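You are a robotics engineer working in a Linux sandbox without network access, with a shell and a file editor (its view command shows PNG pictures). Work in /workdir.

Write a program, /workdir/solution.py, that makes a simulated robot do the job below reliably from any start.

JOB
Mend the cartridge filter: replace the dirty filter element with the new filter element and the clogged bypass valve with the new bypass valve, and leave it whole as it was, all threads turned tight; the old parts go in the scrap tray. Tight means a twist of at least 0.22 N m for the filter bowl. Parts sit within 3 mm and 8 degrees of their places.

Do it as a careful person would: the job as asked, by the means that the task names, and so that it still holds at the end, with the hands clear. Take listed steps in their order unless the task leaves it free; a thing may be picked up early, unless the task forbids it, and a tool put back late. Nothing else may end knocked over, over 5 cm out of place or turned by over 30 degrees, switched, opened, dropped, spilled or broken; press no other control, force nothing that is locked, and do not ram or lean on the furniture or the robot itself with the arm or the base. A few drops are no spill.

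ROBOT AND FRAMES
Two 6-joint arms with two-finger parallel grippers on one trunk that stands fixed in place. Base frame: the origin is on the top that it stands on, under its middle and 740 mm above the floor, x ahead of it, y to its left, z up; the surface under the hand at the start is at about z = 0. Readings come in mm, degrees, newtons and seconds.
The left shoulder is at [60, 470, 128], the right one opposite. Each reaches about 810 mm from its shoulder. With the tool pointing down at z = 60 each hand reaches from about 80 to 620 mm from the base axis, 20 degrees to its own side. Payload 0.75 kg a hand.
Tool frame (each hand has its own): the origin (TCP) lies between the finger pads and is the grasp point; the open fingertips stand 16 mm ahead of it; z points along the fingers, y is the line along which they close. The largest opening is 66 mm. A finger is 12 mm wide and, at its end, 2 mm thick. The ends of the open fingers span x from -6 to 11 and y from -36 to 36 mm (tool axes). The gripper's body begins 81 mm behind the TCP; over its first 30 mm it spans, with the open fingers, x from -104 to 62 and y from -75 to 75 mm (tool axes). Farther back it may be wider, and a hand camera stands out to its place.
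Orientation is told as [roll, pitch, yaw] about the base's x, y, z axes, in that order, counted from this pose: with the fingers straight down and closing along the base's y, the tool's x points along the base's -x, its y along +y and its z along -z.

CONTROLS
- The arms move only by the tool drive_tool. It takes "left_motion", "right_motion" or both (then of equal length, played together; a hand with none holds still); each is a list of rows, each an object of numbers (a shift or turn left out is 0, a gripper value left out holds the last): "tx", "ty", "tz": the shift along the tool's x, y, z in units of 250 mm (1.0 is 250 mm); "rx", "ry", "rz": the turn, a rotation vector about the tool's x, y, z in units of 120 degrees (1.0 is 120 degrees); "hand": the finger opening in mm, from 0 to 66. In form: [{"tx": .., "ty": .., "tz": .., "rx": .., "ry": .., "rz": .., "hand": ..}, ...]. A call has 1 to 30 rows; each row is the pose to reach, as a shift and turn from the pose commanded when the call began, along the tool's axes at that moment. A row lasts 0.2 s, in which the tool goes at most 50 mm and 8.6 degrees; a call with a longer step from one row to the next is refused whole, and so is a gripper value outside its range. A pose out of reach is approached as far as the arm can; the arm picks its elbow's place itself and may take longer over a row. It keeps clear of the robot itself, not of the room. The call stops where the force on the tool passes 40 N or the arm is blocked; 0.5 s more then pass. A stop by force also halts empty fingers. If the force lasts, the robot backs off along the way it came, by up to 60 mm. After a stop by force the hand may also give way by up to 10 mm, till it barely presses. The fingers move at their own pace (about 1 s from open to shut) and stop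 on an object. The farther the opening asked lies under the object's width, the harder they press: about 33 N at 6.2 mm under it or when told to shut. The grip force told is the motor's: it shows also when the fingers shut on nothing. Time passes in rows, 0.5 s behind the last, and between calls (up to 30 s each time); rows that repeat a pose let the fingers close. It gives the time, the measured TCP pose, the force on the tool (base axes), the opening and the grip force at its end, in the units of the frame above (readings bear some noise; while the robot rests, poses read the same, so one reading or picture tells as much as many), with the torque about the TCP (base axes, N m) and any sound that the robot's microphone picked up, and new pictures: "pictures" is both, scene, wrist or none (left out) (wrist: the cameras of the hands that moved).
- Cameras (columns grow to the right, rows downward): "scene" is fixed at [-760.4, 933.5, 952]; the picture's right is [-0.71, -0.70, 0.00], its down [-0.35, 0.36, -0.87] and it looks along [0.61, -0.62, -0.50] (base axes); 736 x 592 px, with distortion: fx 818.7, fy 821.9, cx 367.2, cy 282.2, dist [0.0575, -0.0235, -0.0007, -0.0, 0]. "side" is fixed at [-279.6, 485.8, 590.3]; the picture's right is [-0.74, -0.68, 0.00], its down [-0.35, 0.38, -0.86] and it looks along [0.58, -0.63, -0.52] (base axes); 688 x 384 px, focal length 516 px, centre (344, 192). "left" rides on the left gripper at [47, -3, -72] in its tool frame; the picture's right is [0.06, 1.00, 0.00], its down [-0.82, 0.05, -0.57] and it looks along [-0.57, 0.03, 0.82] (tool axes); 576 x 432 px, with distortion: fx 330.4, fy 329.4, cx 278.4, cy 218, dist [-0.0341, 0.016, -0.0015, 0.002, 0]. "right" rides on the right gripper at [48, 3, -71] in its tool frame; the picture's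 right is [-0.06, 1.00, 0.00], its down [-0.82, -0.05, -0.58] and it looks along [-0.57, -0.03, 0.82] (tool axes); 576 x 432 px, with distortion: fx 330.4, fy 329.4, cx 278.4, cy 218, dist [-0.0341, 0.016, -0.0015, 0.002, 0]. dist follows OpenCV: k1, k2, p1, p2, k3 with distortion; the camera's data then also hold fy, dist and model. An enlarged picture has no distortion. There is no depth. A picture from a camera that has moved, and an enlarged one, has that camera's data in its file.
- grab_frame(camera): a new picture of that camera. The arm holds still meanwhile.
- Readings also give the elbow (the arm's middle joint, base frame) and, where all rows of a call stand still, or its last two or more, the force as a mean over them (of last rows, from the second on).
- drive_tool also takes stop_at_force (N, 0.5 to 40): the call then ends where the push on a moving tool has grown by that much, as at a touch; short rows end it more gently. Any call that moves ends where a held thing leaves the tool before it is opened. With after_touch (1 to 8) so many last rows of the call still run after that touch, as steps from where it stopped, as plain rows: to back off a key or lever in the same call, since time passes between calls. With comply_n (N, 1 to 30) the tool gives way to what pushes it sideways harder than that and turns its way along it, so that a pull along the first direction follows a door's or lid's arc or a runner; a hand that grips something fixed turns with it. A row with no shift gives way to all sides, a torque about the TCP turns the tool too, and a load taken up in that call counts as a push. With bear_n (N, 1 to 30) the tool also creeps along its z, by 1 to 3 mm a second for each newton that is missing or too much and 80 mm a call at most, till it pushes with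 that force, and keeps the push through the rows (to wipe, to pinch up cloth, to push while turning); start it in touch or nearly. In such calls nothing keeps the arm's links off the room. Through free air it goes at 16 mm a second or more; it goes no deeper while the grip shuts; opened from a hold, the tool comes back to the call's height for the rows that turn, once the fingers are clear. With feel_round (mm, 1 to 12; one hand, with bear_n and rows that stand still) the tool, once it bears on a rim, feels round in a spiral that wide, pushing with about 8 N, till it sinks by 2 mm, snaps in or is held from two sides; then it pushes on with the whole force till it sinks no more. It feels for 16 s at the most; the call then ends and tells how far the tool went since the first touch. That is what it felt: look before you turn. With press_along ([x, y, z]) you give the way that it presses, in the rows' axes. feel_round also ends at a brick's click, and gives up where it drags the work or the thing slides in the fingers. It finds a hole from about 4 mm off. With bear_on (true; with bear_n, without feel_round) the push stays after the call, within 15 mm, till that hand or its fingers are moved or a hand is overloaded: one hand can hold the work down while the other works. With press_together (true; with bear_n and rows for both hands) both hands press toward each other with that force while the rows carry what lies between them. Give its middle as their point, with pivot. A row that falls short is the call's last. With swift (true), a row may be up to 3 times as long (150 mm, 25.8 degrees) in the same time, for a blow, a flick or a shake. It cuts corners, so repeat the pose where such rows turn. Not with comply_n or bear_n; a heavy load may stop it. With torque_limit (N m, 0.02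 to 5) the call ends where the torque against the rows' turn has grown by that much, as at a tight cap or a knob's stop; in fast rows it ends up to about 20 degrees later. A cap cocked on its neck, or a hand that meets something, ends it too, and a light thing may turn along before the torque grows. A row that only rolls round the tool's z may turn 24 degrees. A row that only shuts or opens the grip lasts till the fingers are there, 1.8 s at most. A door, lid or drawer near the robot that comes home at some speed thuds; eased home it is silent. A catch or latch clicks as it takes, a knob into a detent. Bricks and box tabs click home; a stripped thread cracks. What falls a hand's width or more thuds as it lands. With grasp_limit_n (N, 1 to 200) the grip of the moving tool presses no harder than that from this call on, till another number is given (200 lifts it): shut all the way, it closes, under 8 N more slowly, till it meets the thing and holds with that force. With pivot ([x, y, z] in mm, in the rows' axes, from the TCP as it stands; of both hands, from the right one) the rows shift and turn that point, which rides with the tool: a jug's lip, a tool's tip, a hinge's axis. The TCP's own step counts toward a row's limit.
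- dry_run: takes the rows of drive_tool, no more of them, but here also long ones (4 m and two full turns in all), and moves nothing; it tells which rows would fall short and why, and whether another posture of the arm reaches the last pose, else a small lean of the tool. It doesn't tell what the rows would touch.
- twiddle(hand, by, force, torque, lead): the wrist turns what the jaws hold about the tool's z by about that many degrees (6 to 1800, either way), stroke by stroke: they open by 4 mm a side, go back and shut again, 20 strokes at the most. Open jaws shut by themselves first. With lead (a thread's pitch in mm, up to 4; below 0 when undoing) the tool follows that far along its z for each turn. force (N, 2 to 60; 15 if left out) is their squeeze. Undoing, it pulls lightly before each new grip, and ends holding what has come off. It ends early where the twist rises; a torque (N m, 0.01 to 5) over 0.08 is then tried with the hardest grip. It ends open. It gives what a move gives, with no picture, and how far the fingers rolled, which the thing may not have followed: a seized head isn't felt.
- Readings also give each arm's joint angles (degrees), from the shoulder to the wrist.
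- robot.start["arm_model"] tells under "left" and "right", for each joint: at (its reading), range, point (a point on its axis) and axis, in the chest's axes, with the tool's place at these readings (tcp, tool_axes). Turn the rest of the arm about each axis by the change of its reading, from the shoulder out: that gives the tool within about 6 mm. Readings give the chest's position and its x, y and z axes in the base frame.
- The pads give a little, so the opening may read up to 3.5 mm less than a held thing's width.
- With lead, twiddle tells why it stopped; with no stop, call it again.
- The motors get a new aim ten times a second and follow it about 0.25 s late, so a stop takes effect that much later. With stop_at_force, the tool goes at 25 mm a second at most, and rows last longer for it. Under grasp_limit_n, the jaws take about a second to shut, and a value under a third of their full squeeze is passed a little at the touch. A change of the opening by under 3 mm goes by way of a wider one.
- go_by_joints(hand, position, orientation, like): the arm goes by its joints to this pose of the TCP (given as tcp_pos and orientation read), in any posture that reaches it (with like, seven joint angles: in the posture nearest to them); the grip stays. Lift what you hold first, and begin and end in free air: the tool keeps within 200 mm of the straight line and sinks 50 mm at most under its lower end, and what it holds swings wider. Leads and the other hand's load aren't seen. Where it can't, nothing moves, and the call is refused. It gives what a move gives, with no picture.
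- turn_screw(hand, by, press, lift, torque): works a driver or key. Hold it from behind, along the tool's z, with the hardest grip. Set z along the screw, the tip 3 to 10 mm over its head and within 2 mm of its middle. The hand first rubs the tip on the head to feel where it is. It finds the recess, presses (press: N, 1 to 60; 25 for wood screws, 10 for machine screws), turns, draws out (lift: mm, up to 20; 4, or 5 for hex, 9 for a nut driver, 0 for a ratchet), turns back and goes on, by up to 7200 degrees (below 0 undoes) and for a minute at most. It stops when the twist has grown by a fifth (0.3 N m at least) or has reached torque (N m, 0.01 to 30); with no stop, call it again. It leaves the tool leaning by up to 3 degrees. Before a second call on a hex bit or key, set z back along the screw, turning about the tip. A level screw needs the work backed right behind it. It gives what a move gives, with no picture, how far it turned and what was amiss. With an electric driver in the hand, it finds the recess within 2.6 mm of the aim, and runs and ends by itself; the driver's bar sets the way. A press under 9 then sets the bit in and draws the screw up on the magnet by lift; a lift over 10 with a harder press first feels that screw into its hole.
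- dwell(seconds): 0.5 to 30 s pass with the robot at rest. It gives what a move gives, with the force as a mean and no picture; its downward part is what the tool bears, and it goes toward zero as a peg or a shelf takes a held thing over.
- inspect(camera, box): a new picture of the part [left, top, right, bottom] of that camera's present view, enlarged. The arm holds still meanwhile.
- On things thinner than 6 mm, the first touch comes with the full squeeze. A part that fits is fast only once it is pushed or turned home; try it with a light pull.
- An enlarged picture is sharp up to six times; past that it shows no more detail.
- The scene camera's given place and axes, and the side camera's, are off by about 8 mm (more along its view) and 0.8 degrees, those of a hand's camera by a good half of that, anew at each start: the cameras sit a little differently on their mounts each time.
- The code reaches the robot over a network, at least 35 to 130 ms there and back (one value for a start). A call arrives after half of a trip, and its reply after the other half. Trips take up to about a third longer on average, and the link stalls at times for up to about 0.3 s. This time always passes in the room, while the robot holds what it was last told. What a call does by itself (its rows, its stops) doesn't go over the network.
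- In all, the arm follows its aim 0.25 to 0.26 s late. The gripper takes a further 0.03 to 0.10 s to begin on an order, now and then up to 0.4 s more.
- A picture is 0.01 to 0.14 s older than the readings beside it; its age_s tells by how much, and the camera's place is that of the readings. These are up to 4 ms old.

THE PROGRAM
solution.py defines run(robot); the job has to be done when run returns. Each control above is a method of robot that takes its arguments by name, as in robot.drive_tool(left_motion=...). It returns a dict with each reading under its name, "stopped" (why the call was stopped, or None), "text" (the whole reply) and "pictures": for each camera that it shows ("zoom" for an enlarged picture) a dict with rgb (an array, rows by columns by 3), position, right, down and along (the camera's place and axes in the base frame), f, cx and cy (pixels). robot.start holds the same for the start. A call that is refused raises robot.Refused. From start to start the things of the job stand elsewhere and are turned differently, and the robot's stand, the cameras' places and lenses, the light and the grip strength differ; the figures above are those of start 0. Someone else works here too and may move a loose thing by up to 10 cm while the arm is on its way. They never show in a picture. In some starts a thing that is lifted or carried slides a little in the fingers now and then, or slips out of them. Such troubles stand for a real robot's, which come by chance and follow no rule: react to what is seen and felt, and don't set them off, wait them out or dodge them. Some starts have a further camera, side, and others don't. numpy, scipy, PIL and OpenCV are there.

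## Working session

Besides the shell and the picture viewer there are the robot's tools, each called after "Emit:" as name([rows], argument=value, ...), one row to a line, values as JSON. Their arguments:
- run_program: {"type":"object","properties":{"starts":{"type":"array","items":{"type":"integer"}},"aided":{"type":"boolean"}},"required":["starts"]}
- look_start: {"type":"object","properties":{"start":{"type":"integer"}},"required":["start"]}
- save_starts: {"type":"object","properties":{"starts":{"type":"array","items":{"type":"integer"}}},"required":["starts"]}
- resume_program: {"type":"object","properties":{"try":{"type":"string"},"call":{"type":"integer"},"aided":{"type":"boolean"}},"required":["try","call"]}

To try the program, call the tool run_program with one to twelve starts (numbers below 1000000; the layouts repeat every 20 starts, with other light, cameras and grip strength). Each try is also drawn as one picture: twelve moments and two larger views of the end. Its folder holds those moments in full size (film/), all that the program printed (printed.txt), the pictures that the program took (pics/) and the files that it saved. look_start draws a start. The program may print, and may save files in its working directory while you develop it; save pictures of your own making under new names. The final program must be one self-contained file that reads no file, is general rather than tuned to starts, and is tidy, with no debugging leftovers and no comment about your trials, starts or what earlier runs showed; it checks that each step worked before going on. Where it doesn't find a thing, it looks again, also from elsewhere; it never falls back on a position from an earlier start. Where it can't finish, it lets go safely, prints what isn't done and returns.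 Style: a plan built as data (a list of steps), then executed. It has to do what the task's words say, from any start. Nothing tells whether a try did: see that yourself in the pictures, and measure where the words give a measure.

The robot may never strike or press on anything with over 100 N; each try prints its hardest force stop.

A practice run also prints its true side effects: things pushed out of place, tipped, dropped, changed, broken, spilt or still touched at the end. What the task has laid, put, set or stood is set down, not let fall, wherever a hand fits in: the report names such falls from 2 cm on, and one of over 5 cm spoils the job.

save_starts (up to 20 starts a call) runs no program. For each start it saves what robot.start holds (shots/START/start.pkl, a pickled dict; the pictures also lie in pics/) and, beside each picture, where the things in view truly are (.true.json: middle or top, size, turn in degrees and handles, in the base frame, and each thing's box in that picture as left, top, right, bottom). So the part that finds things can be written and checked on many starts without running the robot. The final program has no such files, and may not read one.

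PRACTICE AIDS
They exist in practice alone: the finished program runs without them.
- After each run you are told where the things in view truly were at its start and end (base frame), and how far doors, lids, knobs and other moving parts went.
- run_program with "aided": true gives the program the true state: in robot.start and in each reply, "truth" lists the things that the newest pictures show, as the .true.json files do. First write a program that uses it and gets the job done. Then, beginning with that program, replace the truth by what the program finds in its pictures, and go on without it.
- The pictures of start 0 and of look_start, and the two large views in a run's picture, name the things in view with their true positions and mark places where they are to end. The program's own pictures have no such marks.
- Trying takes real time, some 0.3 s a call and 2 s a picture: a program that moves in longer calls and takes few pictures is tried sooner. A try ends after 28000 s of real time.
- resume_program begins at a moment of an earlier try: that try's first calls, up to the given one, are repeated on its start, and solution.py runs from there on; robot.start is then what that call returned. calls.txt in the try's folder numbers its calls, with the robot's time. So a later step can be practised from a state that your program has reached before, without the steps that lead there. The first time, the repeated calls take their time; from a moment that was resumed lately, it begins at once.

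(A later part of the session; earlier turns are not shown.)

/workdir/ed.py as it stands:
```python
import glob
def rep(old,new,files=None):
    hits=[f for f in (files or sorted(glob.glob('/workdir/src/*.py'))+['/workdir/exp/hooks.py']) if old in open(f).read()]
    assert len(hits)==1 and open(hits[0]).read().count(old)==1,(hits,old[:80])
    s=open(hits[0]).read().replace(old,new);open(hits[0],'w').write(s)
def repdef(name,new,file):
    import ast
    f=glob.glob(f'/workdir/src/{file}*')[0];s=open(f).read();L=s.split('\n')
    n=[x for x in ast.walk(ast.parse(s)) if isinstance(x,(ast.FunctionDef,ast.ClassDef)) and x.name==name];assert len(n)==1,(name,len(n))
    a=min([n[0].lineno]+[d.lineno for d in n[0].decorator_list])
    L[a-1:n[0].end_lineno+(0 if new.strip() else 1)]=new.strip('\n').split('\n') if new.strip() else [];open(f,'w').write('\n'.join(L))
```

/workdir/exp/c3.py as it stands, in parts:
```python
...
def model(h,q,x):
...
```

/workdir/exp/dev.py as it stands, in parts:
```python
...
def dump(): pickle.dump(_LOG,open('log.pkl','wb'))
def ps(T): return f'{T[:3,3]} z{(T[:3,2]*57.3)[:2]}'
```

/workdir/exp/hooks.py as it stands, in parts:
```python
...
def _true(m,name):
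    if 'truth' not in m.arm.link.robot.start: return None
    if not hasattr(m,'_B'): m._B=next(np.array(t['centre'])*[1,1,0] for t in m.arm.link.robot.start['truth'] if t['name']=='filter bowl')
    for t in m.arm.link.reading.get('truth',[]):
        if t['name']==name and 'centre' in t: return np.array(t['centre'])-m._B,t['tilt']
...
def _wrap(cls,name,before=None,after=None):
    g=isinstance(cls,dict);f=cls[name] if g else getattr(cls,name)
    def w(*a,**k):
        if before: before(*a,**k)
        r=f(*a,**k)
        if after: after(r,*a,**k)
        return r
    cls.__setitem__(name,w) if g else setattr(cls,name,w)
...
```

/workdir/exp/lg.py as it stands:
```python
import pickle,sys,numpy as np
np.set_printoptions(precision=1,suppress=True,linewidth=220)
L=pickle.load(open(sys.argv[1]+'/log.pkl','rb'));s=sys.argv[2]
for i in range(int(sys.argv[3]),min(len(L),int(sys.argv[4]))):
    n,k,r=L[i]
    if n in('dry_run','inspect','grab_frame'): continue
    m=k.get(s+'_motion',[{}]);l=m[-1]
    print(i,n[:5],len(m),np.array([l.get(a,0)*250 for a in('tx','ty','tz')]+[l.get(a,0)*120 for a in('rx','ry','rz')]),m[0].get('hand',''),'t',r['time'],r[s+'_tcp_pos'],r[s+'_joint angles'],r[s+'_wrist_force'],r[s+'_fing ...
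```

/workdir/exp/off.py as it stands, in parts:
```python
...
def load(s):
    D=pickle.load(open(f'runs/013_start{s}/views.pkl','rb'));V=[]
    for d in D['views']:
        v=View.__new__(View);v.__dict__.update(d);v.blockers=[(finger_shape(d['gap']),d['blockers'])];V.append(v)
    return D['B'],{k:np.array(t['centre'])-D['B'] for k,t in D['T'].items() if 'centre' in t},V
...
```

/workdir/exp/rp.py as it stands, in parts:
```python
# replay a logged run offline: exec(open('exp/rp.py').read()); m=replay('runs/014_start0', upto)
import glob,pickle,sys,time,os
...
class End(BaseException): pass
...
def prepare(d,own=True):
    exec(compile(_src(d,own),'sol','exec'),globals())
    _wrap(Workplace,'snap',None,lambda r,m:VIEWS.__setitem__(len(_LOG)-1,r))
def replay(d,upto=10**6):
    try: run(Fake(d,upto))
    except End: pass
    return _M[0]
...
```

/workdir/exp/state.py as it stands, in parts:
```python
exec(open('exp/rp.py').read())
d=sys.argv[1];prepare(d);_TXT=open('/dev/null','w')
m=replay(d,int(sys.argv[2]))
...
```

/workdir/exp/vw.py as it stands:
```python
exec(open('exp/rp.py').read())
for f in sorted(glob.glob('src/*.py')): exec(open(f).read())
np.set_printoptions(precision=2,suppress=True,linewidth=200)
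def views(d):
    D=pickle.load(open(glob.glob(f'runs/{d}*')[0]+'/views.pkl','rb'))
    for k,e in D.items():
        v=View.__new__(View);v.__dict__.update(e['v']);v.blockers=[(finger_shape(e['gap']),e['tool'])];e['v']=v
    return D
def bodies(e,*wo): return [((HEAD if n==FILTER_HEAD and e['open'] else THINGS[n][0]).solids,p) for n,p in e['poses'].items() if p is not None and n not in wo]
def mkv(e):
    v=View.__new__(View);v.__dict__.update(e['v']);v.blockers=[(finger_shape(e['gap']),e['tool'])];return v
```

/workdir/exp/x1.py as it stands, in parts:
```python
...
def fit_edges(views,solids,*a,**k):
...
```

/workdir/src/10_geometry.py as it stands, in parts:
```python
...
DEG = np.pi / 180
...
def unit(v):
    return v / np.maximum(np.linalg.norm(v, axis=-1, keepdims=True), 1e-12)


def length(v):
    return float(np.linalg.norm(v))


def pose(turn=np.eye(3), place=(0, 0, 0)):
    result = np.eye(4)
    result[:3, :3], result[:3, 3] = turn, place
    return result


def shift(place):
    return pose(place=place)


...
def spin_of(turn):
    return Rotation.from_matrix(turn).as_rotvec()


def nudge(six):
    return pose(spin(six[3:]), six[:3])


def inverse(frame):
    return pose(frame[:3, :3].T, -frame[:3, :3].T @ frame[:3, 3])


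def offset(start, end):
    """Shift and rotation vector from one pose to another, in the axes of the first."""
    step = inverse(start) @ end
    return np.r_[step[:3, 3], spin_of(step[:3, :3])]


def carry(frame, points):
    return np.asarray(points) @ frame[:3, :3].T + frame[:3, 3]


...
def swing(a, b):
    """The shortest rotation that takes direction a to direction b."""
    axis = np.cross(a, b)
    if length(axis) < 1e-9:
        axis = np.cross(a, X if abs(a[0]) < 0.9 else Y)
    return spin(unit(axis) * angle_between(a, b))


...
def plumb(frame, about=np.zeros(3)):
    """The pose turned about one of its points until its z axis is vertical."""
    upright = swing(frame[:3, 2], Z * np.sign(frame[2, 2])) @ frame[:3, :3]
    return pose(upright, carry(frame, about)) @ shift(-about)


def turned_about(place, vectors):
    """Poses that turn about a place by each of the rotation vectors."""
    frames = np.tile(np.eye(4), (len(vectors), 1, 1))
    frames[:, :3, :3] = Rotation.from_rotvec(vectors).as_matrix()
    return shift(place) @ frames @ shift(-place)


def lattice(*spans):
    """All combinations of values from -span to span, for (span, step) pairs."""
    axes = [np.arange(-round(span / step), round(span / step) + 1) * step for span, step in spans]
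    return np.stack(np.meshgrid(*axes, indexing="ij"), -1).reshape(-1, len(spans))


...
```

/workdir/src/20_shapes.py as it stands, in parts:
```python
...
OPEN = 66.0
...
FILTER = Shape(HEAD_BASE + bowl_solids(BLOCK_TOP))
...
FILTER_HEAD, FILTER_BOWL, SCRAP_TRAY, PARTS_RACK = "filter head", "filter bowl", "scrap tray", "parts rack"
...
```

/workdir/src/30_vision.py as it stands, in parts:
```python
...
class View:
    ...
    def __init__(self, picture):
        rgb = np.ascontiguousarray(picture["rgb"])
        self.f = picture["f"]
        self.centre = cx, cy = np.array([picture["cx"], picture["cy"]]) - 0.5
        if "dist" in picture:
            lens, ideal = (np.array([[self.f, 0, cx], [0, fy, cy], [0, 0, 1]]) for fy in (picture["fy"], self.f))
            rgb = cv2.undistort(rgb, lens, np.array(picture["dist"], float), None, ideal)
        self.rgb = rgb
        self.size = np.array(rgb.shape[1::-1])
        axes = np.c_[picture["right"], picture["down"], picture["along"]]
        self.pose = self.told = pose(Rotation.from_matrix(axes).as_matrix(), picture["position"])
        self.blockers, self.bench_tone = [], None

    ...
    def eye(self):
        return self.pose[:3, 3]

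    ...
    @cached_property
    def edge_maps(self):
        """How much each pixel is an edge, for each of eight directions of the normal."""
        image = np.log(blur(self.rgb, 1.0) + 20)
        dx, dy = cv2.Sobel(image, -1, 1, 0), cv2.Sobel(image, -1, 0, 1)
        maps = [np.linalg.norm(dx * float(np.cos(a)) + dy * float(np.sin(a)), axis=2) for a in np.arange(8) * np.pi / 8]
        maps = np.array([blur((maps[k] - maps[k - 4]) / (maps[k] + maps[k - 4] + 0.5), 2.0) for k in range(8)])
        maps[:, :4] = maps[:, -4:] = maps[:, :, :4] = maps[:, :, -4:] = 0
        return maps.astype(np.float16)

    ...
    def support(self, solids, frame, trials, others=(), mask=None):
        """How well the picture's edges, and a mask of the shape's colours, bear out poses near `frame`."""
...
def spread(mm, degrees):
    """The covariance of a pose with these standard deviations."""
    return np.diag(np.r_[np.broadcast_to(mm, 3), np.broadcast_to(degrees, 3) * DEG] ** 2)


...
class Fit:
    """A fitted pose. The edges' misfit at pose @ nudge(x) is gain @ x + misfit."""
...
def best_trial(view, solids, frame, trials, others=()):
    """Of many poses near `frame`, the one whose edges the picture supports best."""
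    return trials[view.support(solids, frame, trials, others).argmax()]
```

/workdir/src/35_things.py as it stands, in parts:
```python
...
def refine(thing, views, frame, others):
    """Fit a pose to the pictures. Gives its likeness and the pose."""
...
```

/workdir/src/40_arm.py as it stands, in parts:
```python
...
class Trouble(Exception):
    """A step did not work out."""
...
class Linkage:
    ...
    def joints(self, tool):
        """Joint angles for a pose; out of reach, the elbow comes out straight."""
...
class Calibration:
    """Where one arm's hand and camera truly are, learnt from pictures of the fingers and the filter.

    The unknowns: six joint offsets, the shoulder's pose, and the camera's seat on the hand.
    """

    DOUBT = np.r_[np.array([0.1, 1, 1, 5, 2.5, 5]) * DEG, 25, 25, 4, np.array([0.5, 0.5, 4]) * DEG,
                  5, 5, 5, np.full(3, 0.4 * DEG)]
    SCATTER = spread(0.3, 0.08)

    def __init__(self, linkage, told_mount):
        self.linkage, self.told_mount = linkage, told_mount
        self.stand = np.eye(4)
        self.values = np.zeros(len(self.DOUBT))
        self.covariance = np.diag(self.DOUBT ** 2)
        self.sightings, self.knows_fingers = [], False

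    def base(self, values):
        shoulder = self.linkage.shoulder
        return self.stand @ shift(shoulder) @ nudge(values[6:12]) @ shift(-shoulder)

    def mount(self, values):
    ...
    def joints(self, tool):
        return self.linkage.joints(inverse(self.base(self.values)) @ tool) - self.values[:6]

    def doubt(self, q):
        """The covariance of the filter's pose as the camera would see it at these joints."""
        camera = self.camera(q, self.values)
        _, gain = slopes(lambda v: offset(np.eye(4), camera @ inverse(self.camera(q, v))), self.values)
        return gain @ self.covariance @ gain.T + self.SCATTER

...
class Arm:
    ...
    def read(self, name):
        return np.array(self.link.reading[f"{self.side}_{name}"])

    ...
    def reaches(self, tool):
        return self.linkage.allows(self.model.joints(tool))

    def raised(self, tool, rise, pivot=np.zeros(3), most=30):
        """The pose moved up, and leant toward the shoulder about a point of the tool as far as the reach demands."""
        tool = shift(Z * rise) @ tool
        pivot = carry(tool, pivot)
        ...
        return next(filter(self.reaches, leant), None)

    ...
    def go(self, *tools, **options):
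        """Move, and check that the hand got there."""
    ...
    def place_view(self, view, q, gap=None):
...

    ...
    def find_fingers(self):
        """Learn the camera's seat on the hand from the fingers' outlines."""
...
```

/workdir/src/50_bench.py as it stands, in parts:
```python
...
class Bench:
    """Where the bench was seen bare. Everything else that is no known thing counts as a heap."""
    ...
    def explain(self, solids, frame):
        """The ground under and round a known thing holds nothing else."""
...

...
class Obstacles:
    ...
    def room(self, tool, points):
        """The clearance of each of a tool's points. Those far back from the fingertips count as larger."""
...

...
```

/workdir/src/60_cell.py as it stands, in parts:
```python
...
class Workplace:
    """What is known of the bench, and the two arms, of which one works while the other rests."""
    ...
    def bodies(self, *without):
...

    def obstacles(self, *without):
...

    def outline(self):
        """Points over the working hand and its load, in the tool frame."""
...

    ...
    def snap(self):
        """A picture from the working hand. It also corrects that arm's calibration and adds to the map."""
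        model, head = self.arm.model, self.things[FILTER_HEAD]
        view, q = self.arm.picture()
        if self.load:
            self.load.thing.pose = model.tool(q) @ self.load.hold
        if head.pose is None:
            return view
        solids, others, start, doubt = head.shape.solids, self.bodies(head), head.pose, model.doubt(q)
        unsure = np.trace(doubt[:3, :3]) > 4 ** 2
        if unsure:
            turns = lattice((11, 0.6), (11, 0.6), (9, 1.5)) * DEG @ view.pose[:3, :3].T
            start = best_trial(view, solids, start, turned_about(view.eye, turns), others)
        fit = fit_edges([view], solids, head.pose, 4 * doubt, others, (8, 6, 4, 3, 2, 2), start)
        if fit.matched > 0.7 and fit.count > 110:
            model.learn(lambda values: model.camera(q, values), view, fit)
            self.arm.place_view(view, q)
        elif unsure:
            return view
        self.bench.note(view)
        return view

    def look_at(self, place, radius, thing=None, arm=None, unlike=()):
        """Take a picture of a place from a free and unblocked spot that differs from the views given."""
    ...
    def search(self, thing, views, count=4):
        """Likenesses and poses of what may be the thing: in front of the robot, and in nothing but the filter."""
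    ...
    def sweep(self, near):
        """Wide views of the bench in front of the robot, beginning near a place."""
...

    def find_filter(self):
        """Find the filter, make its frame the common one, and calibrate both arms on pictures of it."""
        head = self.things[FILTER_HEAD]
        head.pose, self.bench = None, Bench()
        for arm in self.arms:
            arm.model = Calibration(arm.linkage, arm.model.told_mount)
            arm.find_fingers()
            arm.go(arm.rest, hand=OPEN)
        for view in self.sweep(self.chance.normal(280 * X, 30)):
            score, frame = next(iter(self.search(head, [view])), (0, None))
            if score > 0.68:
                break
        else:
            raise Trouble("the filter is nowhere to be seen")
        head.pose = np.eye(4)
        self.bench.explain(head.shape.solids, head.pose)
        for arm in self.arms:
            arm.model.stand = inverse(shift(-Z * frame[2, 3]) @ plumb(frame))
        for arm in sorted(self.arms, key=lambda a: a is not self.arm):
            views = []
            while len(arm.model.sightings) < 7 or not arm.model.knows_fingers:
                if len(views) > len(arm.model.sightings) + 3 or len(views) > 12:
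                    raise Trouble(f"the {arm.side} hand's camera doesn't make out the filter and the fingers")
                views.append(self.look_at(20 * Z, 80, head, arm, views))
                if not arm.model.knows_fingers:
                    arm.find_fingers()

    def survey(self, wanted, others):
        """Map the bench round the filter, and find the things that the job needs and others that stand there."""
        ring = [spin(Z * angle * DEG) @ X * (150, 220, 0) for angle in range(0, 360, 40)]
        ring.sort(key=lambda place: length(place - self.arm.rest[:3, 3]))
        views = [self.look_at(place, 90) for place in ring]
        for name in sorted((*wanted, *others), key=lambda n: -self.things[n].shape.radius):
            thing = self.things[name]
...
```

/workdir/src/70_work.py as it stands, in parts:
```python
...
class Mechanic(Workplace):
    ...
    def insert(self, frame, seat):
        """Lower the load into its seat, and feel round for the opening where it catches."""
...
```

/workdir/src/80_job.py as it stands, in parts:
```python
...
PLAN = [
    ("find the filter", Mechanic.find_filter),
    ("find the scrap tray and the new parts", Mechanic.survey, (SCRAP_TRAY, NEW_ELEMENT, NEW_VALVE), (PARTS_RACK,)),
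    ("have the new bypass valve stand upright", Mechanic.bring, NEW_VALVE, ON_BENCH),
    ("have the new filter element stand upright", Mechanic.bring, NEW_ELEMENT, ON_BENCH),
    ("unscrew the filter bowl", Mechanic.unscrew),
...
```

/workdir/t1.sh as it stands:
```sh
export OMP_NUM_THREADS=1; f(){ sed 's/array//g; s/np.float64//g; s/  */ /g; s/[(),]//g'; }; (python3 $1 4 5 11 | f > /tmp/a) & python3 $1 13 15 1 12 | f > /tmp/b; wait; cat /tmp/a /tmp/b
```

View /workdir/v/m.png

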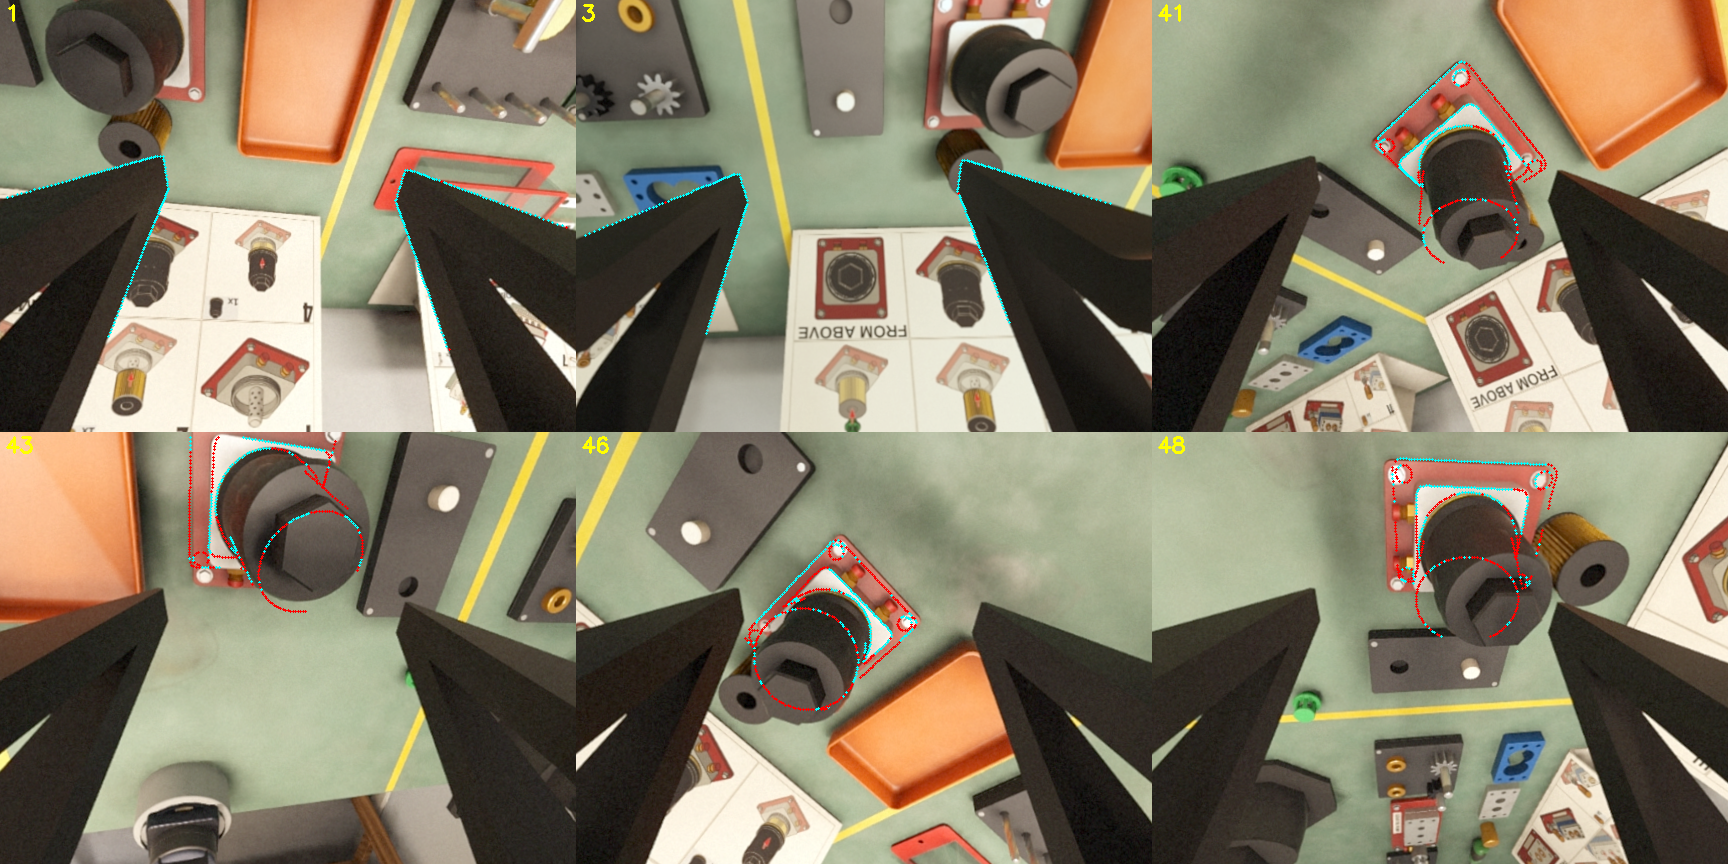

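```bash
cd /workdir && export OMP_NUM_THREADS=1 && cat > exp/x2.py <<'EOF'
exec(open('exp/rp.py').read())
d=sys.argv[1];prepare(d);_TXT=open('/dev/null','w')
_tv=Workplace.travel
def tv(m,arm,goal):
    try: return _tv(m,arm,goal)
    except Trouble as e:
        ob=m.obstacles();P=m.outline();print(len(_LOG)-1,e,arm.model.values[:6]/DEG,arm.model.values[6:9],arm.model.values[9:12]/DEG)
        for n,t in(('start',arm.tool),('goal',goal),('rest',arm.rest)):
            print(' ',n,ps(t),arm.model.joints(t)/DEG,arm.reaches(t),ob.room(t,P).min(),[(r,None if (u:=arm.raised(t,r)) is None else ob.room(u,P).min().round()) for r in(0,20,40,60,100)])
        raise
Workplace.travel=tv
replay(d,int(sys.argv[2]))
EOF
python3 exp/x2.py runs/022_start122 33 | sed 's/np.float64//g'; python3 exp/x2.py runs/021_start116 16| sed 's/np.float64//g'
```

```text
14 there is no clear way for the left hand [-0.   0.4  0.2  8.5 -0.5 -2. ] [-32.1  -4.8  -0.9] [ 0.1 -0.1 -4.3]
  start [-128.6   -1.4  208.4] z[ 14.8 -14.7] [ -78.    35.8   49.7    3.4   76.7 -112.2] True -12.0 [(0, (-12.0)), (20, (-12.0)), (40, (-12.0)), (60, (-12.0)), (100, (-12.0))]
  goal [ 16.9  80.9 210.6] z[-12.  -12.8] [-49.2  46.4  30.7 -26.7 100.1  -0.6] True 23.0 [(0, (23.0)), (20, (23.0)), (40, (23.0)), (60, (23.0)), (100, (23.0))]
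  rest [-39.7 516.4 295. ] z[-0.  0.] [ -0.1 -11.4  88.   -8.7 103.5  -2.5] True 23.0 [(0, (23.0)), (20, (23.0)), (40, (23.0)), (60, (23.0)), (100, (23.0))]
32 there is no clear way for the left hand [-0.   0.4  0.1  9.  -0.2 -3.7] [-34.4 -24.3  -0.6] [ 0.1 -0.1 -4.4]
  start [-131.9  -19.4  203.7] z[ 15.4 -13.9] [ -79.    40.8   42.4    4.4   79.9 -113.9] True -12.0 [(0, (-12.0)), (20, (-12.0)), (40, (-12.0)), (60, (-12.0)), (100, (-12.0))]
  goal [  2.9 127.1 181. ] z[  0.  -17.5] [-49.5  24.3  71.6 -20.7  69.9  44.5] True 23.0 [(0, (23.0)), (20, (23.0)), (40, (23.0)), (60, (23.0)), (100, (23.0))]
  rest [-25.2 532.8 295. ] z[0. 0.] [  4.8 -11.2  87.9  -9.1 103.    4. ] True 23.0 [(0, (23.0)), (20, (23.0)), (40, (23.0)), (60, (23.0)), (100, (23.0))]
15 there is no clear way for the left hand [-0.   0.4  0.3  4.5  0.4 -1.8] [-24.3 -16.3  -0.6] [ 0.1 -0.1 -3.2]
  start [-119.9  -12.5  200.1] z[ 10.9 -13.7] [ -76.1   29.    60.8    2.    72.4 -107. ] True -3.0 [(0, (-3.0)), (20, (-3.0)), (40, (-3.0)), (60, (-3.0)), (100, (-3.0))]
  goal [-83.8  87.4 188.7] z[ 16.3 -16.3] [-68.1  10.9  89.    4.6  56.7 -21.3] True 23.0 [(0, (23.0)), (20, (23.0)), (40, (23.0)), (60, (23.0)), (100, (23.0))]
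  rest [-69.  484.5 295. ] z[0. 0.] [  1.6 -13.1  89.2  -4.6 102.9   0.2] True 23.0 [(0, (23.0)), (20, (23.0)), (40, (23.0)), (60, (23.0)), (100, (23.0))]
```

```bash
cd /workdir && export OMP_NUM_THREADS=1 && cat > exp/x3.py <<'EOF'
# calibration results of logged runs, and their calibration pictures with the final camera poses
exec(open('exp/rp.py').read())
d=sys.argv[1];prepare(d);_TXT=open('/dev/null','w');V=[]
def _k(v,m): V.append((m.arm,v,m.arm.q,m.arm.gap))
_wrap(Workplace,'snap',None,_k)
def stop(m,*a): raise End()
PLAN[1]=('x',stop)
m=replay(d);_true(m,'x');out=[]
for a in m.arms:
    B=a.model.base(a.model.values)
    print(d[-3:],a.side[0],a.model.values[1:6]/DEG,'base err',B[:3,3]+m._B,spin_of(B[:3,:3])/DEG,'used',a.model.values[6:8],round(a.model.values[11]/DEG,1),end=' | ')
print()
for a,v,q,gap in V:
    a.place_view(v,q,gap);out.append(dict(v={k:x for k,x in v.__dict__.items() if k not in('blockers','edge_maps','tones')},tool=v.blockers[0][1],gap=gap))
pickle.dump(out,open('st/cal_'+d[-3:]+'.pkl','wb'))
EOF
ls -d runs/02[01]_* runs/022_start12[136789] runs/022_start130 | xargs -P2 -n1 python3 exp/x3.py | sed 's/  */ /g'
```

```text
103 l [ 0.4 -0.1 0.7 -1.9 -2.2] base err [-9.5 1.7 -0.7] [ 0.2 -0.3 -0.4] used [ 5.4 19.6] -2.5 | 103 r [-0.1 0.1 -1.5 0.9 -0.4] base err [ 1.2 -0.2 0.1] [-0.4 -0. 0.5] used [-16.8 20.1] -1.6 | 
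102 l [-0.1 0.6 8.8 -0.8 -3.7] base err [-21.5 -2.2 -5.2] [ 0.9 -0.2 -2.6] used [-38.6 -16.4] -5.2 | 102 r [-0.6 -0.3 -0.5 -0.7 -0.8] base err [-7.2 -0.5 -0.3] [-0.1 0.5 0.3] used [-83.6 -7.6] -2.3 | 
105 l [-0.5 -0. -2.2 1.6 1.2] base err [10. 3.4 0.9] [0.1 0.5 0.6] used [ 9.8 -9.3] 2.3 | 105 r [ 0.1 0.5 1. -0.5 1.3] base err [ 3.1 -0.9 2.2] [-0.1 -0.3 -0.3] used [ 31.1 -13.8] 1.4 | 
106 l [-0.3 -0. -4.1 0.6 -0.6] base err [12.3 2.5 0.7] [0.1 0.1 1.3] used [33.1 7.9] 0.8 | 106 r [-0.4 -0.1 5.4 -1.2 -0.2] base err [ 8.6 -3.2 2.3] [ 0.2 0.3 -1.6] used [18. -0.6] -2.2 | 
107 l [ 0.2 -0.4 -1.5 -0.1 2.6] base err [ 1. 2.5 -0.2] [ 0. -0.2 0.3] used [-11.7 1.2] 3.1 | 107 r [-0.1 0.2 1.8 -2.8 4.2] base err [-4.2 0.2 2.7] [ 0. 0. -0.5] used [27.3 -1.1] 2.3 | 
108 l [-0.5 0.5 -3.2 -2. 1.2] base err [2.5 0.9 3.7] [-0.2 0.3 1.2] used [ 7.8 21.7] 2.0 | 108 r [ 0.1 -0.1 -6. -0.2 -1.6] base err [-18.1 2.8 -1.4] [-0.5 0. 1.4] used [21.6 25.1] 2.3 | 
109 l [-0.9 0.2 -0.8 -1. -2. ] base err [-3.3 2.6 0.4] [0.2 0.7 0.2] used [18.9 15.9] -1.6 | 109 r [ 0.1 -0.2 1.4 -2. -1.3] base err [-3. -1.6 1.4] [-0. -0.1 -0.4] used [-13.6 12.3] -2.2 | 
113 l [-0.2 0.2 -1.4 0.3 1. ] base err [5. 1.8 2.8] [-0.1 0.3 0.3] used [ 3.8 -2.6] 1.5 | 113 r [ 0.3 0.3 1.2 -0.8 -2.6] base err [2.2 0.7 0.8] [ 0. -0.6 -0.4] used [18. -4.4] 0.8 | 
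112 l [-0.1 0.1 0.2 0.1 1.9] base err [-0.3 0.9 -0.2] [ 0.2 0. -0.2] used [-16.4 -7.3] 1.7 | 112 r [-0.5 0.4 0.5 -0.8 -4. ] base err [ 0.5 -0.3 2. ] [-0.1 0.3 -0.1] used [12.9 -7.4] 1.7 | 
114 l [-0.2 -0. -2.7 1.2 -3.2] base err [10.4 2.3 2.5] [-0. 0.3 0.8] used [44.1 2.9] -1.9 | 114 r [-0.2 0.4 4. -0.6 -3.3] base err [10.8 -1.2 1.4] [-0.1 -0.1 -1.2] used [-4.2 -1.3] -3.9 | 
115 l [-0. 0.3 1.1 2.8 0.1] base err [ 8.5 1. -0.8] [ 0.4 -0.1 -0.3] used [ 1.1 -30.9] 0.1 | 115 r [ 0.1 0.2 -0.7 1.2 3. ] base err [2.3 1.2 0.8] [-0.1 -0. -0. ] used [ -0.4 -29.2] 0.4 | 
116 l [ 0. 0.1 5.2 1. -6.8] base err [-6.8 -2.3 -6. ] [ 0.8 -0.3 -1.4] used [33.3 -6.7] -8.5 | 116 r [-0.5 0.1 -3.6 -0. 0.4] base err [-9.8 2.6 -3.1] [-0.4 0.2 1. ] used [-87. 11.6] -6.1 | 
117 l [0.1 0. 2.6 0.6 1.7] base err [-5. 0.6 0.2] [ 0.3 0.1 -0.6] used [-28.9 -17.2] 1.1 | 117 r [-0.6 0.5 -1.2 0.2 3.8] base err [-1.3 -0.3 -0.7] [-0.3 0.2 0.4] used [ 1. -15.2] 2.1 | 
118 l [ 0.4 -0.8 -0. -3.3 -2.6] base err [-14.7 1. -1.7] [ 0.2 -0.1 -0. ] used [ 8.9 40.7] -2.7 | 118 r [-0.1 0.2 -4.7 1. -0.9] base err [-7.4 0.2 -3.6] [-0.6 -0.1 1.6] used [-15.9 43.7] -1.2 | 
119 l [-0.5 0.2 -5.6 -0.4 -4.3] base err [12.4 4.2 2.1] [-0.1 0.3 1.7] used [69.6 25.1] -2.3 | 119 r [-0.5 -0.2 1.4 2.9 -1.5] base err [11.1 -1.7 0.4] [-0.1 0.5 -0.5] used [12.6 18.8] -4.5 | 
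120 l [-0.2 0.7 -1.3 -1.2 0.7] base err [1.5 0.9 0.6] [ 0.1 -0.2 0.4] used [0.6 8.7] 1.0 | 120 r [-0. -0.5 -1.2 1. 2.8] base err [-2. -0.3 -0.4] [-0.2 0.2 0.4] used [13.8 8.3] 0.9 | 
121 l [-0.6 -0.5 0.1 0.5 -1.8] base err [-1.6 2.4 -0.8] [0.3 0.7 0. ] used [14.9 3.9] -1.7 | 121 r [-0.2 -0.1 1. -1.8 1.2] base err [-6. -2.2 -0.1] [-0.4 0.2 -0.4] used [-22.4 1. ] -2.1 | 
123 l [ 0.3 -0.2 0.7 -1.9 -2. ] base err [-7.8 1.9 -2.3] [ 0.2 -0.4 -0.3] used [ 6.4 19.4] -2.4 | 123 r [ 0.1 -0.1 -1.5 1.1 -0.6] base err [-0.5 2.3 0.1] [-0.2 -0. 0.1] used [-21. 21.6] -1.9 | 
126 l [-0.1 -0. -4.1 0.4 -0.5] base err [12.3 3.6 3.5] [-0. 0.1 1.3] used [32.8 8.9] 0.8 | 126 r [-0.5 -0.1 5.5 -1.2 -0.2] base err [ 7.8 -4.1 1.6] [ 0. 0.3 -1.6] used [18. -1.6] -2.1 | 
127 l [ 0.2 -0.4 -1.5 0. 2.8] base err [ 2.1 1.2 -1.2] [ 0. -0.2 0.5] used [-13.8 1.5] 3.4 | 127 r [-0.1 -0.1 1.7 -2.6 4.3] base err [-5.5 -1. 1.8] [-0. -0. -0.4] used [26.5 -0.7] 2.4 | 
128 l [-0.5 0.6 -3.2 -2.1 1.1] base err [3.3 1.7 3.9] [-0.1 0.3 1.1] used [ 8.9 23.1] 1.9 | 128 r [ 0.1 -0.2 -5.9 -0.2 -1.5] base err [-18.5 2.8 -2.6] [-0.5 -0.1 1.6] used [21.3 26.2] 2.4 | 
129 l [-0.7 0. -0.9 -0.9 -1.9] base err [-2.6 1.8 0.6] [0. 0.6 0.3] used [16.8 16. ] -1.6 | 129 r [ 0.1 -0. 1.4 -2. -1.4] base err [-3.3 -0.8 1.6] [-0. -0.1 -0.5] used [-18. 13.5] -2.4 | 
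130 l [-0.2 0.1 -0.8 -0.8 1.7] base err [-1.3 1.6 2. ] [0.1 0.3 0.4] used [-11.7 6.1] 1.8 | 130 r [-0.3 0. 3.4 0.4 1.2] base err [ 9.8 -2.2 0.8] [ 0.1 0. -1.1] used [17.1 1.3] 0.4 | 
```

```bash
cd /workdir && export OMP_NUM_THREADS=1 && cat > exp/x4.py <<'EOF'
exec(open('exp/vw.py').read())
E=sum((pickle.load(open(f,'rb'))[-14:] for f in sorted(glob.glob('st/cal_*.pkl'))),[])
rng=np.random.default_rng(1);S=FILTER.solids
def pans(view,a=11,s=0.6,r=9,rs=1.5): return turned_about(view.eye,lattice((a,s),(a,s),(r,rs))*DEG@view.pose[:3,:3].T)
def fit(view,start): return fit_edges([view],S,np.eye(4),spread(60,12),(),(8,6,4,3,2,2),start)
def m0(view): return fit(view,best_trial(view,S,np.eye(4),pans(view)))
def mB(view):
    f=np.eye(4);sight=unit(-view.eye)
    wob=np.concatenate([shift(d*sight)@turned_about(15*Z,lattice((14,2),(14,2),(6,3))*DEG) for d in(-40,-20,0,20,40)]);P=pans(view,14)
    for _ in range(3):
        f=best_trial(view,S,f,P@f);f=best_trial(view,S,f,f@wob);r=fit(view,f)
        if r.matched>.8: break
    return r
def mA(view,n=27):
    P=pans(view,15,.75,12,2);best=Fit(np.eye(4))
    for d in sorted(lattice((60,30),(60,30),(60,30)),key=length)[:n]:
        f=turned_about(view.eye,[spin_of(swing(d-view.eye,-view.eye))])[0]@shift(d)
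        best=max(best,fit(view,best_trial(view,S,f,P@f)),key=lambda r:r.matched)
        if best.matched>.8: break
    return best
def mC(view,n=19):
    P=pans(view,15,.75,12,2);best=Fit(np.eye(4));sight=unit(-view.eye)
    wob=np.concatenate([shift(d*sight)@turned_about(15*Z,lattice((10,2),(10,2),(3,3))*DEG) for d in(-20,0,20)])
    for d in sorted(lattice((40,40),(40,40),(40,40)),key=length)[:n]:
        f=turned_about(view.eye,[spin_of(swing(d-view.eye,-view.eye))])[0]@shift(d)
        f=best_trial(view,S,f,P@f);f=best_trial(view,S,f,f@wob)
        best=max(best,fit(view,f),key=lambda r:r.matched)
        if best.matched>.8: break
    return best
def mD(view,n=27):
    P=pans(view,15,.75,12,2);best=Fit(np.eye(4));sight=unit(-view.eye)
    wob=np.concatenate([shift(d*sight)@turned_about(15*Z,lattice((10,2),(10,2),(3,3))*DEG) for d in(-20,0,20)])
    for d in sorted(lattice((35,35),(35,35),(35,35)),key=length)[:n]:
        f=shift(d)
        f=best_trial(view,S,f,P@f);f=best_trial(view,S,f,f@wob)
        best=max(best,fit(view,f),key=lambda r:r.matched)
        if best.matched>.8: break
    return best
res={k:[] for k in sys.argv[2:]};sc=float(sys.argv[1])
for e in E[::7]:
    v=mkv(e);true=v.pose.copy();G=turned_about(v.eye,[rng.normal(0,4*sc,3)*DEG])[0];G=shift(rng.normal(0,(25*sc,25*sc,10*sc)))@G
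    v.pose=G@true;v.blockers=[(s,G@f) for s,f in v.blockers]
    for k in res:
        t=time.time();r=globals()[k](v);res[k].append((length(offset(G,r.pose)[:3])<4 and r.matched>.7,r.matched>.7 and length(offset(G,r.pose)[3:])>1.5*DEG,time.time()-t,r.matched))
for k,x in res.items(): x=np.array(x);print(sc,k,len(x),'ok',x[:,0].mean().round(2),'false',x[:,1].sum(),'t',x[:,2].mean().round(2),'matched ok',np.percentile(x[x[:,0]>0,3],[0,10,50]),'bad',x[x[:,0]==0,3].max(initial=0).round(2))
EOF
(python3 exp/x4.py 1 m0 mB mA mC mD & python3 exp/x4.py 1.6 m0 mB mA mC mD; wait)
```

```text
1.0 m0 44 ok 0.7 false 1.0 t 0.45 matched ok [0.73 0.82 0.93] bad 0.69
1.0 mB 44 ok 0.91 false 0.0 t 0.8 matched ok [0.78 0.86 0.94] bad 0.69
1.0 mA 44 ok 0.98 false 0.0 t 1.64 matched ok [0.75 0.83 0.93] bad 0.27
1.0 mC 44 ok 0.98 false 0.0 t 1.22 matched ok [0.75 0.85 0.93] bad 0.33
1.0 mD 44 ok 1.0 false 0.0 t 1.22 matched ok [0.75 0.85 0.93] bad 0.0
1.6 m0 44 ok 0.32 false 1.0 t 0.4 matched ok [0.7  0.81 0.92] bad 0.65
1.6 mB 44 ok 0.8 false 0.0 t 0.91 matched ok [0.75 0.81 0.93] bad 0.68
1.6 mA 44 ok 0.75 false 0.0 t 3.28 matched ok [0.81 0.85 0.93] bad 0.63
1.6 mC 44 ok 0.86 false 0.0 t 1.69 matched ok [0.79 0.84 0.94] bad 0.51
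1.6 mD 44 ok 0.93 false 0.0 t 1.88 matched ok [0.75 0.85 0.94] bad 0.58
```

```bash
cd /workdir && cat > /tmp/e.py <<'EOF'
import sys; sys.path.insert(0,'/workdir')
from ed import *
rep('''    return trials[view.support(solids, frame, trials, others).argmax()]
''','''    return trials[view.support(solids, frame, trials, others).argmax()]


def hunt(view, solids, frame, others=()):
    """A shape's pose in a picture whose camera may be off by several centimetres and degrees."""
    pans = turned_about(view.eye, lattice((15, 0.75), (15, 0.75), (12, 2)) * DEG @ view.pose[:3, :3].T)
    leans = turned_about(15 * Z, lattice((10, 2), (10, 2), (3, 3)) * DEG)
    wobbles = np.vstack([shift(depth * unit(carry(inverse(frame), view.eye))) @ leans for depth in (-20, 0, 20)])
    best = Fit(frame)
    for step in sorted(lattice(*[(35, 35)] * 3), key=length):
        start = shift(step) @ frame
        start = best_trial(view, solids, start, pans @ start, others)
        start = best_trial(view, solids, start, start @ wobbles, others)
        fit = fit_edges([view], solids, start, spread(30, 8), others, (8, 6, 4, 3, 2, 2))
        if fit.matched > best.matched and fit.count > 110:
            best = fit
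        if best.matched > 0.8:
            break
    return best.pose
''')
rep('''        solids, others, start, doubt = head.shape.solids, self.bodies(head), head.pose, model.doubt(q)
        unsure = np.trace(doubt[:3, :3]) > 4 ** 2
        if unsure:
            turns = lattice((11, 0.6), (11, 0.6), (9, 1.5)) * DEG @ view.pose[:3, :3].T
            start = best_trial(view, solids, start, turned_about(view.eye, turns), others)
''','''        solids, others, doubt = head.shape.solids, self.bodies(head), model.doubt(q)
        unsure = np.trace(doubt[:3, :3]) > 4 ** 2
        start = hunt(view, solids, head.pose, others) if unsure else head.pose
''')
repdef('find_filter','''
    def find_filter(self):
        """Find the filter, make its frame the common one, and calibrate both arms on pictures of it."""
        head = self.things[FILTER_HEAD]
        head.pose, self.bench = None, Bench()
        for arm in self.arms:
            arm.model = Calibration(arm.linkage, arm.model.told_mount)
            arm.find_fingers()
            arm.go(arm.rest, hand=OPEN)
        leads = (refine(head, [view], hunt(view, head.shape.solids, frame), [])
                 for view in self.sweep(self.chance.normal(280 * X, 30))
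                 for score, frame in self.search(head, [view])[:1] if score > 0.35)
        frame = next((frame for score, frame in leads if score > 0.7), None)
        if frame is None:
            raise Trouble("the filter is nowhere to be seen")
        head.pose = np.eye(4)
        self.bench.explain(head.shape.solids, head.pose)
        first, second = sorted(self.arms, key=lambda arm: arm is not self.arm)
        first.model.guessed_stand = inverse(shift(-Z * frame[2, 3]) @ plumb(frame))
        self.snap()
        self.calibrate(first)
        second.model.guessed_stand = first.model.stand
        self.calibrate(second)

    def calibrate(self, arm):
        views = []
        while len(arm.model.sightings) < 8 or not arm.model.knows_fingers:
            if len(views) > len(arm.model.sightings) + 3 or len(views) > 12:
                raise Trouble(f"the {arm.side} hand's camera doesn't make out the filter and the fingers")
            views.append(self.look_at(20 * Z, 80, self.things[FILTER_HEAD], arm, views))
            if not arm.model.knows_fingers:
                arm.find_fingers()
''','60')
rep("        self.stand = np.eye(4)\n","        self.guessed_stand = np.eye(4)\n")
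rep('''        return self.stand @ shift(shoulder) @ nudge(values[6:12]) @ shift(-shoulder)
''','''        return self.guessed_stand @ shift(shoulder) @ nudge(values[6:12]) @ shift(-shoulder)

    @property
    def stand(self):
        return self.base(self.values)
''')
rep("* DEG, 25, 25, 4, np.array([0.5, 0.5, 4]) * DEG,","* DEG, 40, 40, 5, np.array([0.6, 0.6, 5]) * DEG,")
EOF
python3 /tmp/e.py; grep -n "stand\b" src/*.py | grep -v '"' ; tail -22 runs/022_start129/dbg.txt | cut -c1-200; python3 exp/lg.py runs/022_start129 right 660 668;  grep -a -B4 "fell short" runs/022_start128/dbg.txt | cut -c1-200; python3 exp/lg.py runs/022_start128 right 407 412
```

```text
src/40_arm.py:78:        self.guessed_stand = np.eye(4)
src/40_arm.py:85:        return self.guessed_stand @ shift(shoulder) @ nudge(values[6:12]) @ shift(-shoulder)
src/40_arm.py:88:    def stand(self):
src/40_arm.py:180:        axis = unit(np.cross(Z, carry(self.model.stand, self.linkage.shoulder) - pivot))
src/40_arm.py:187:        return self.model.stand @ pose(POINTING_DOWN, self.linkage.shoulder * (1, 0.95, 0) + (200, 0, 295))
src/60_cell.py:41:        mast = ([drum(55, 0, 600)], self.arm.model.stand)
src/60_cell.py:141:        found = candidates(thing, views, others, places[carry(inverse(self.arm.model.stand), places)[:, 0] > 0], count)
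src/60_cell.py:148:        places = carry(self.arm.model.stand, lattice((150, 150), (480, 160), (0, 1)) + 280 * X)
src/60_cell.py:222:        first.model.guessed_stand = inverse(shift(-Z * frame[2, 3]) @ plumb(frame))
src/60_cell.py:225:        second.model.guessed_stand = first.model.stand
[621]   search dirty filter element ['0.16 [-57. 380.  31.] 91', '0.16 [-308.  404.   32.] 90']
[621] examine dirty filter element left False [0.02] best 0.16 [-21.  135.2  35. ] tilt 0 ERR [-13.   77.2 -11. ] truetilt 40
[621] examine dirty filter element left False [0.02] best 0.16 [-21.  135.2  35. ] tilt 0 ERR [-13.   77.2 -11. ] truetilt 40
[623]   search dirty filter element ['0.15 [-57. 387.  31.] 90', '0.14 [-48. 310.  32.] 90']
[625]   search dirty filter element ['0.13 [  8. 381.  29.] 92', '0.13 [-12. 301.  28.] 90']
[628]   search dirty filter element ['0.62 [ -59. -164.   59.] 83', '0.47 [  21. -150.   27.] 92']
[632]   search dirty filter element ['0.35 [  -4. -309.   28.] 86', '0.28 [ -29. -140.   32.] 89']
[632] examine dirty filter element right False [0.15] best 0.35 [-21.  135.2  35. ] tilt 0 ERR [-13.   77.2 -11. ] truetilt 40
[635]   search dirty filter element ['0.24 [-45. 389.  33.] 88', '0.09 [-268.  510.   28.] 91']
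[638]   search dirty filter element ['0.56 [187. -78.  32.] 91', '0.45 [  25. -156.   27.] 90']
[642]   search dirty filter element ['0.38 [218.  61.  27.] 92', '0.28 [178. -99.  35.] 1']
[642] examine dirty filter element right False [0.22] best 0.38 [-21.  135.2  35. ] tilt 0 ERR [-13.   77.2 -11. ] truetilt 40
[644]   search dirty filter element ['0.46 [ -55. -164.   57.] 88', '0.46 [ -54. -163.   57.] 88']
[646]   search dirty filter element ['0.49 [ -43. -162.   48.] 89', '0.19 [ -54. -382.   26.] 88']
[648]   search dirty filter element ['0.47 [ 440. -433.   31.] 95', '0.00 [  18. -171.   31.] 88']
[650]   search dirty filter element ['0.22 [  17. -337.   33.] 88', '0.18 [ -42. -382.   28.] 87']
[652]   search dirty filter element ['0.18 [ -53. -698.   28.] 90', '0.17 [ -64. -380.   25.] 92']
[654]   search dirty filter element ['0.59 [ 272. -500.   28.] 87', '0.41 [ 358. -645.   29.] 84']
[658]   search dirty filter element ['0.40 [ 330. -485.   24.] 90', '0.37 [ 381. -551.   26.] 89']
[664] TROUBLE the right hand fell short ['examine', 'examine', 'look_at', 'travel', 'go']
[666] TROUBLE the right hand fell short ['bring', 'locate', 'examine', 'look_at', 'travel', 'go']
[666] STEP stand_clear () t 2214.7 real 2112
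661 drive 6 [ -6.7  -1.5 -56.6  -0.2  -2.    0.3]  t 2200.9 [587.8, -450.4, 243.1] [2.7, 33.2, 0.0, 38.5, -1.5, 100.0, 3.3] [-10.1, -0.5, -5.0] 66.0
662 drive 28 [ -50.7  163.2    1.3   45.8   18.2 -145.1] 66.0 t 2207.2 [642.2, -289.8, 246.3] [28.8, 39.8, 0.0, 36.9, -38.4, 80.6, -121.5] [-8.7, -4.2, -2.6] 66.0
663 drive 10 [-83.9   2.   85.3  -8.3  -9.5  -7.8]  t 2209.9 [639.9, -288.9, 147.6] [28.6, 47.8, 0.0, 38.5, -36.9, 83.1, -123.5] [-11.3, -1.9, 14.2] 66.0
664 drive 5 [-9.8 -3.4 14.9 -0.4 -1.3 -0.9]  t 2211.5 [639.6, -288.9, 147.1] [28.8, 47.8, 0.0, 38.8, -37.3, 83.0, -123.5] [-9.9, 1.1, 26.2] 66.0
665 drive 4 [ 24.3   9.1 -38.8   2.1   3.1   2.4]  t 2213.2 [639.5, -288.8, 147.4] [28.6, 47.6, 0.0, 38.8, -36.7, 82.9, -123.5] [4.1, 4.4, 3.5] 66.0
666 drive 4 [ 5.   1.7 -6.5  0.3  0.7  0.4]  t 2214.7 [639.8, -289.1, 149.0] [28.5, 47.7, 0.0, 38.4, -36.5, 83.2, -123.4] [-1.1, -0.2, -2.7] 66.0
667 drive 28 [-140.9  349.2 -194.   -48.6  -22.7  142.9] 66.0 t 2221.0 [273.4, -459.7, 289.6] [3.9, -24.4, 0.0, 102.2, -1.3, 105.1, 3.0] [4.0, 1.2, 1.7] 66.0
[404]   search filter bowl ['0.46 [ 268. -493.   40.] 94', '0.37 [ -21. -550.   35.] 93']
[406]   search filter bowl ['0.71 [ 246. -689.   39.] 98', '0.45 [ -48. -711.   29.] 97']
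[409]   >> drive_tool None ['the right forearm leant on something, up to 20 N']
[410]   >> drive_tool None ['the right forearm leant on something, up to 29 N']
[410] TROUBLE the right hand fell short ['bring', 'locate', 'examine', 'look_at', 'travel', 'go']
407 drive 17 [-247.5  161.9   37.6   -1.8   -1.6    1.1] 66.0 t 1067.8 [472.1, -510.7, 203.4] [-5.8, 6.8, 0.0, 86.5, 0.4, 81.0, 42.5] [-4.8, 0.9, -0.8] 65.9
409 drive 21 [-120.8  -78.9    5.4   -9.7   49.5   93. ] 66.0 t 1073.0 [501.5, -635.2, 204.4] [-37.9, 27.0, 0.0, 68.3, 45.2, 97.3, 105.2] [-7.8, 9.5, -1.1] 65.9
410 drive 4 [-9.7  7.8 -4.9 -0.1  0.7  1.2] 66.0 t 1074.4 [502.9, -634.1, 203.9] [-37.7, 27.4, 0.0, 67.8, 45.4, 97.5, 105.0] [-8.5, 12.1, -0.9] 65.9
411 drive 26 [ -60.1 -329.1  -15.7   37.5  -37.6 -132.5] 66.0 t 1080.5 [238.9, -470.8, 291.7] [-8.3, -31.9, 0.0, 107.3, 7.5, 106.0, -1.7] [4.3, -0.3, 3.3] 65.9
```

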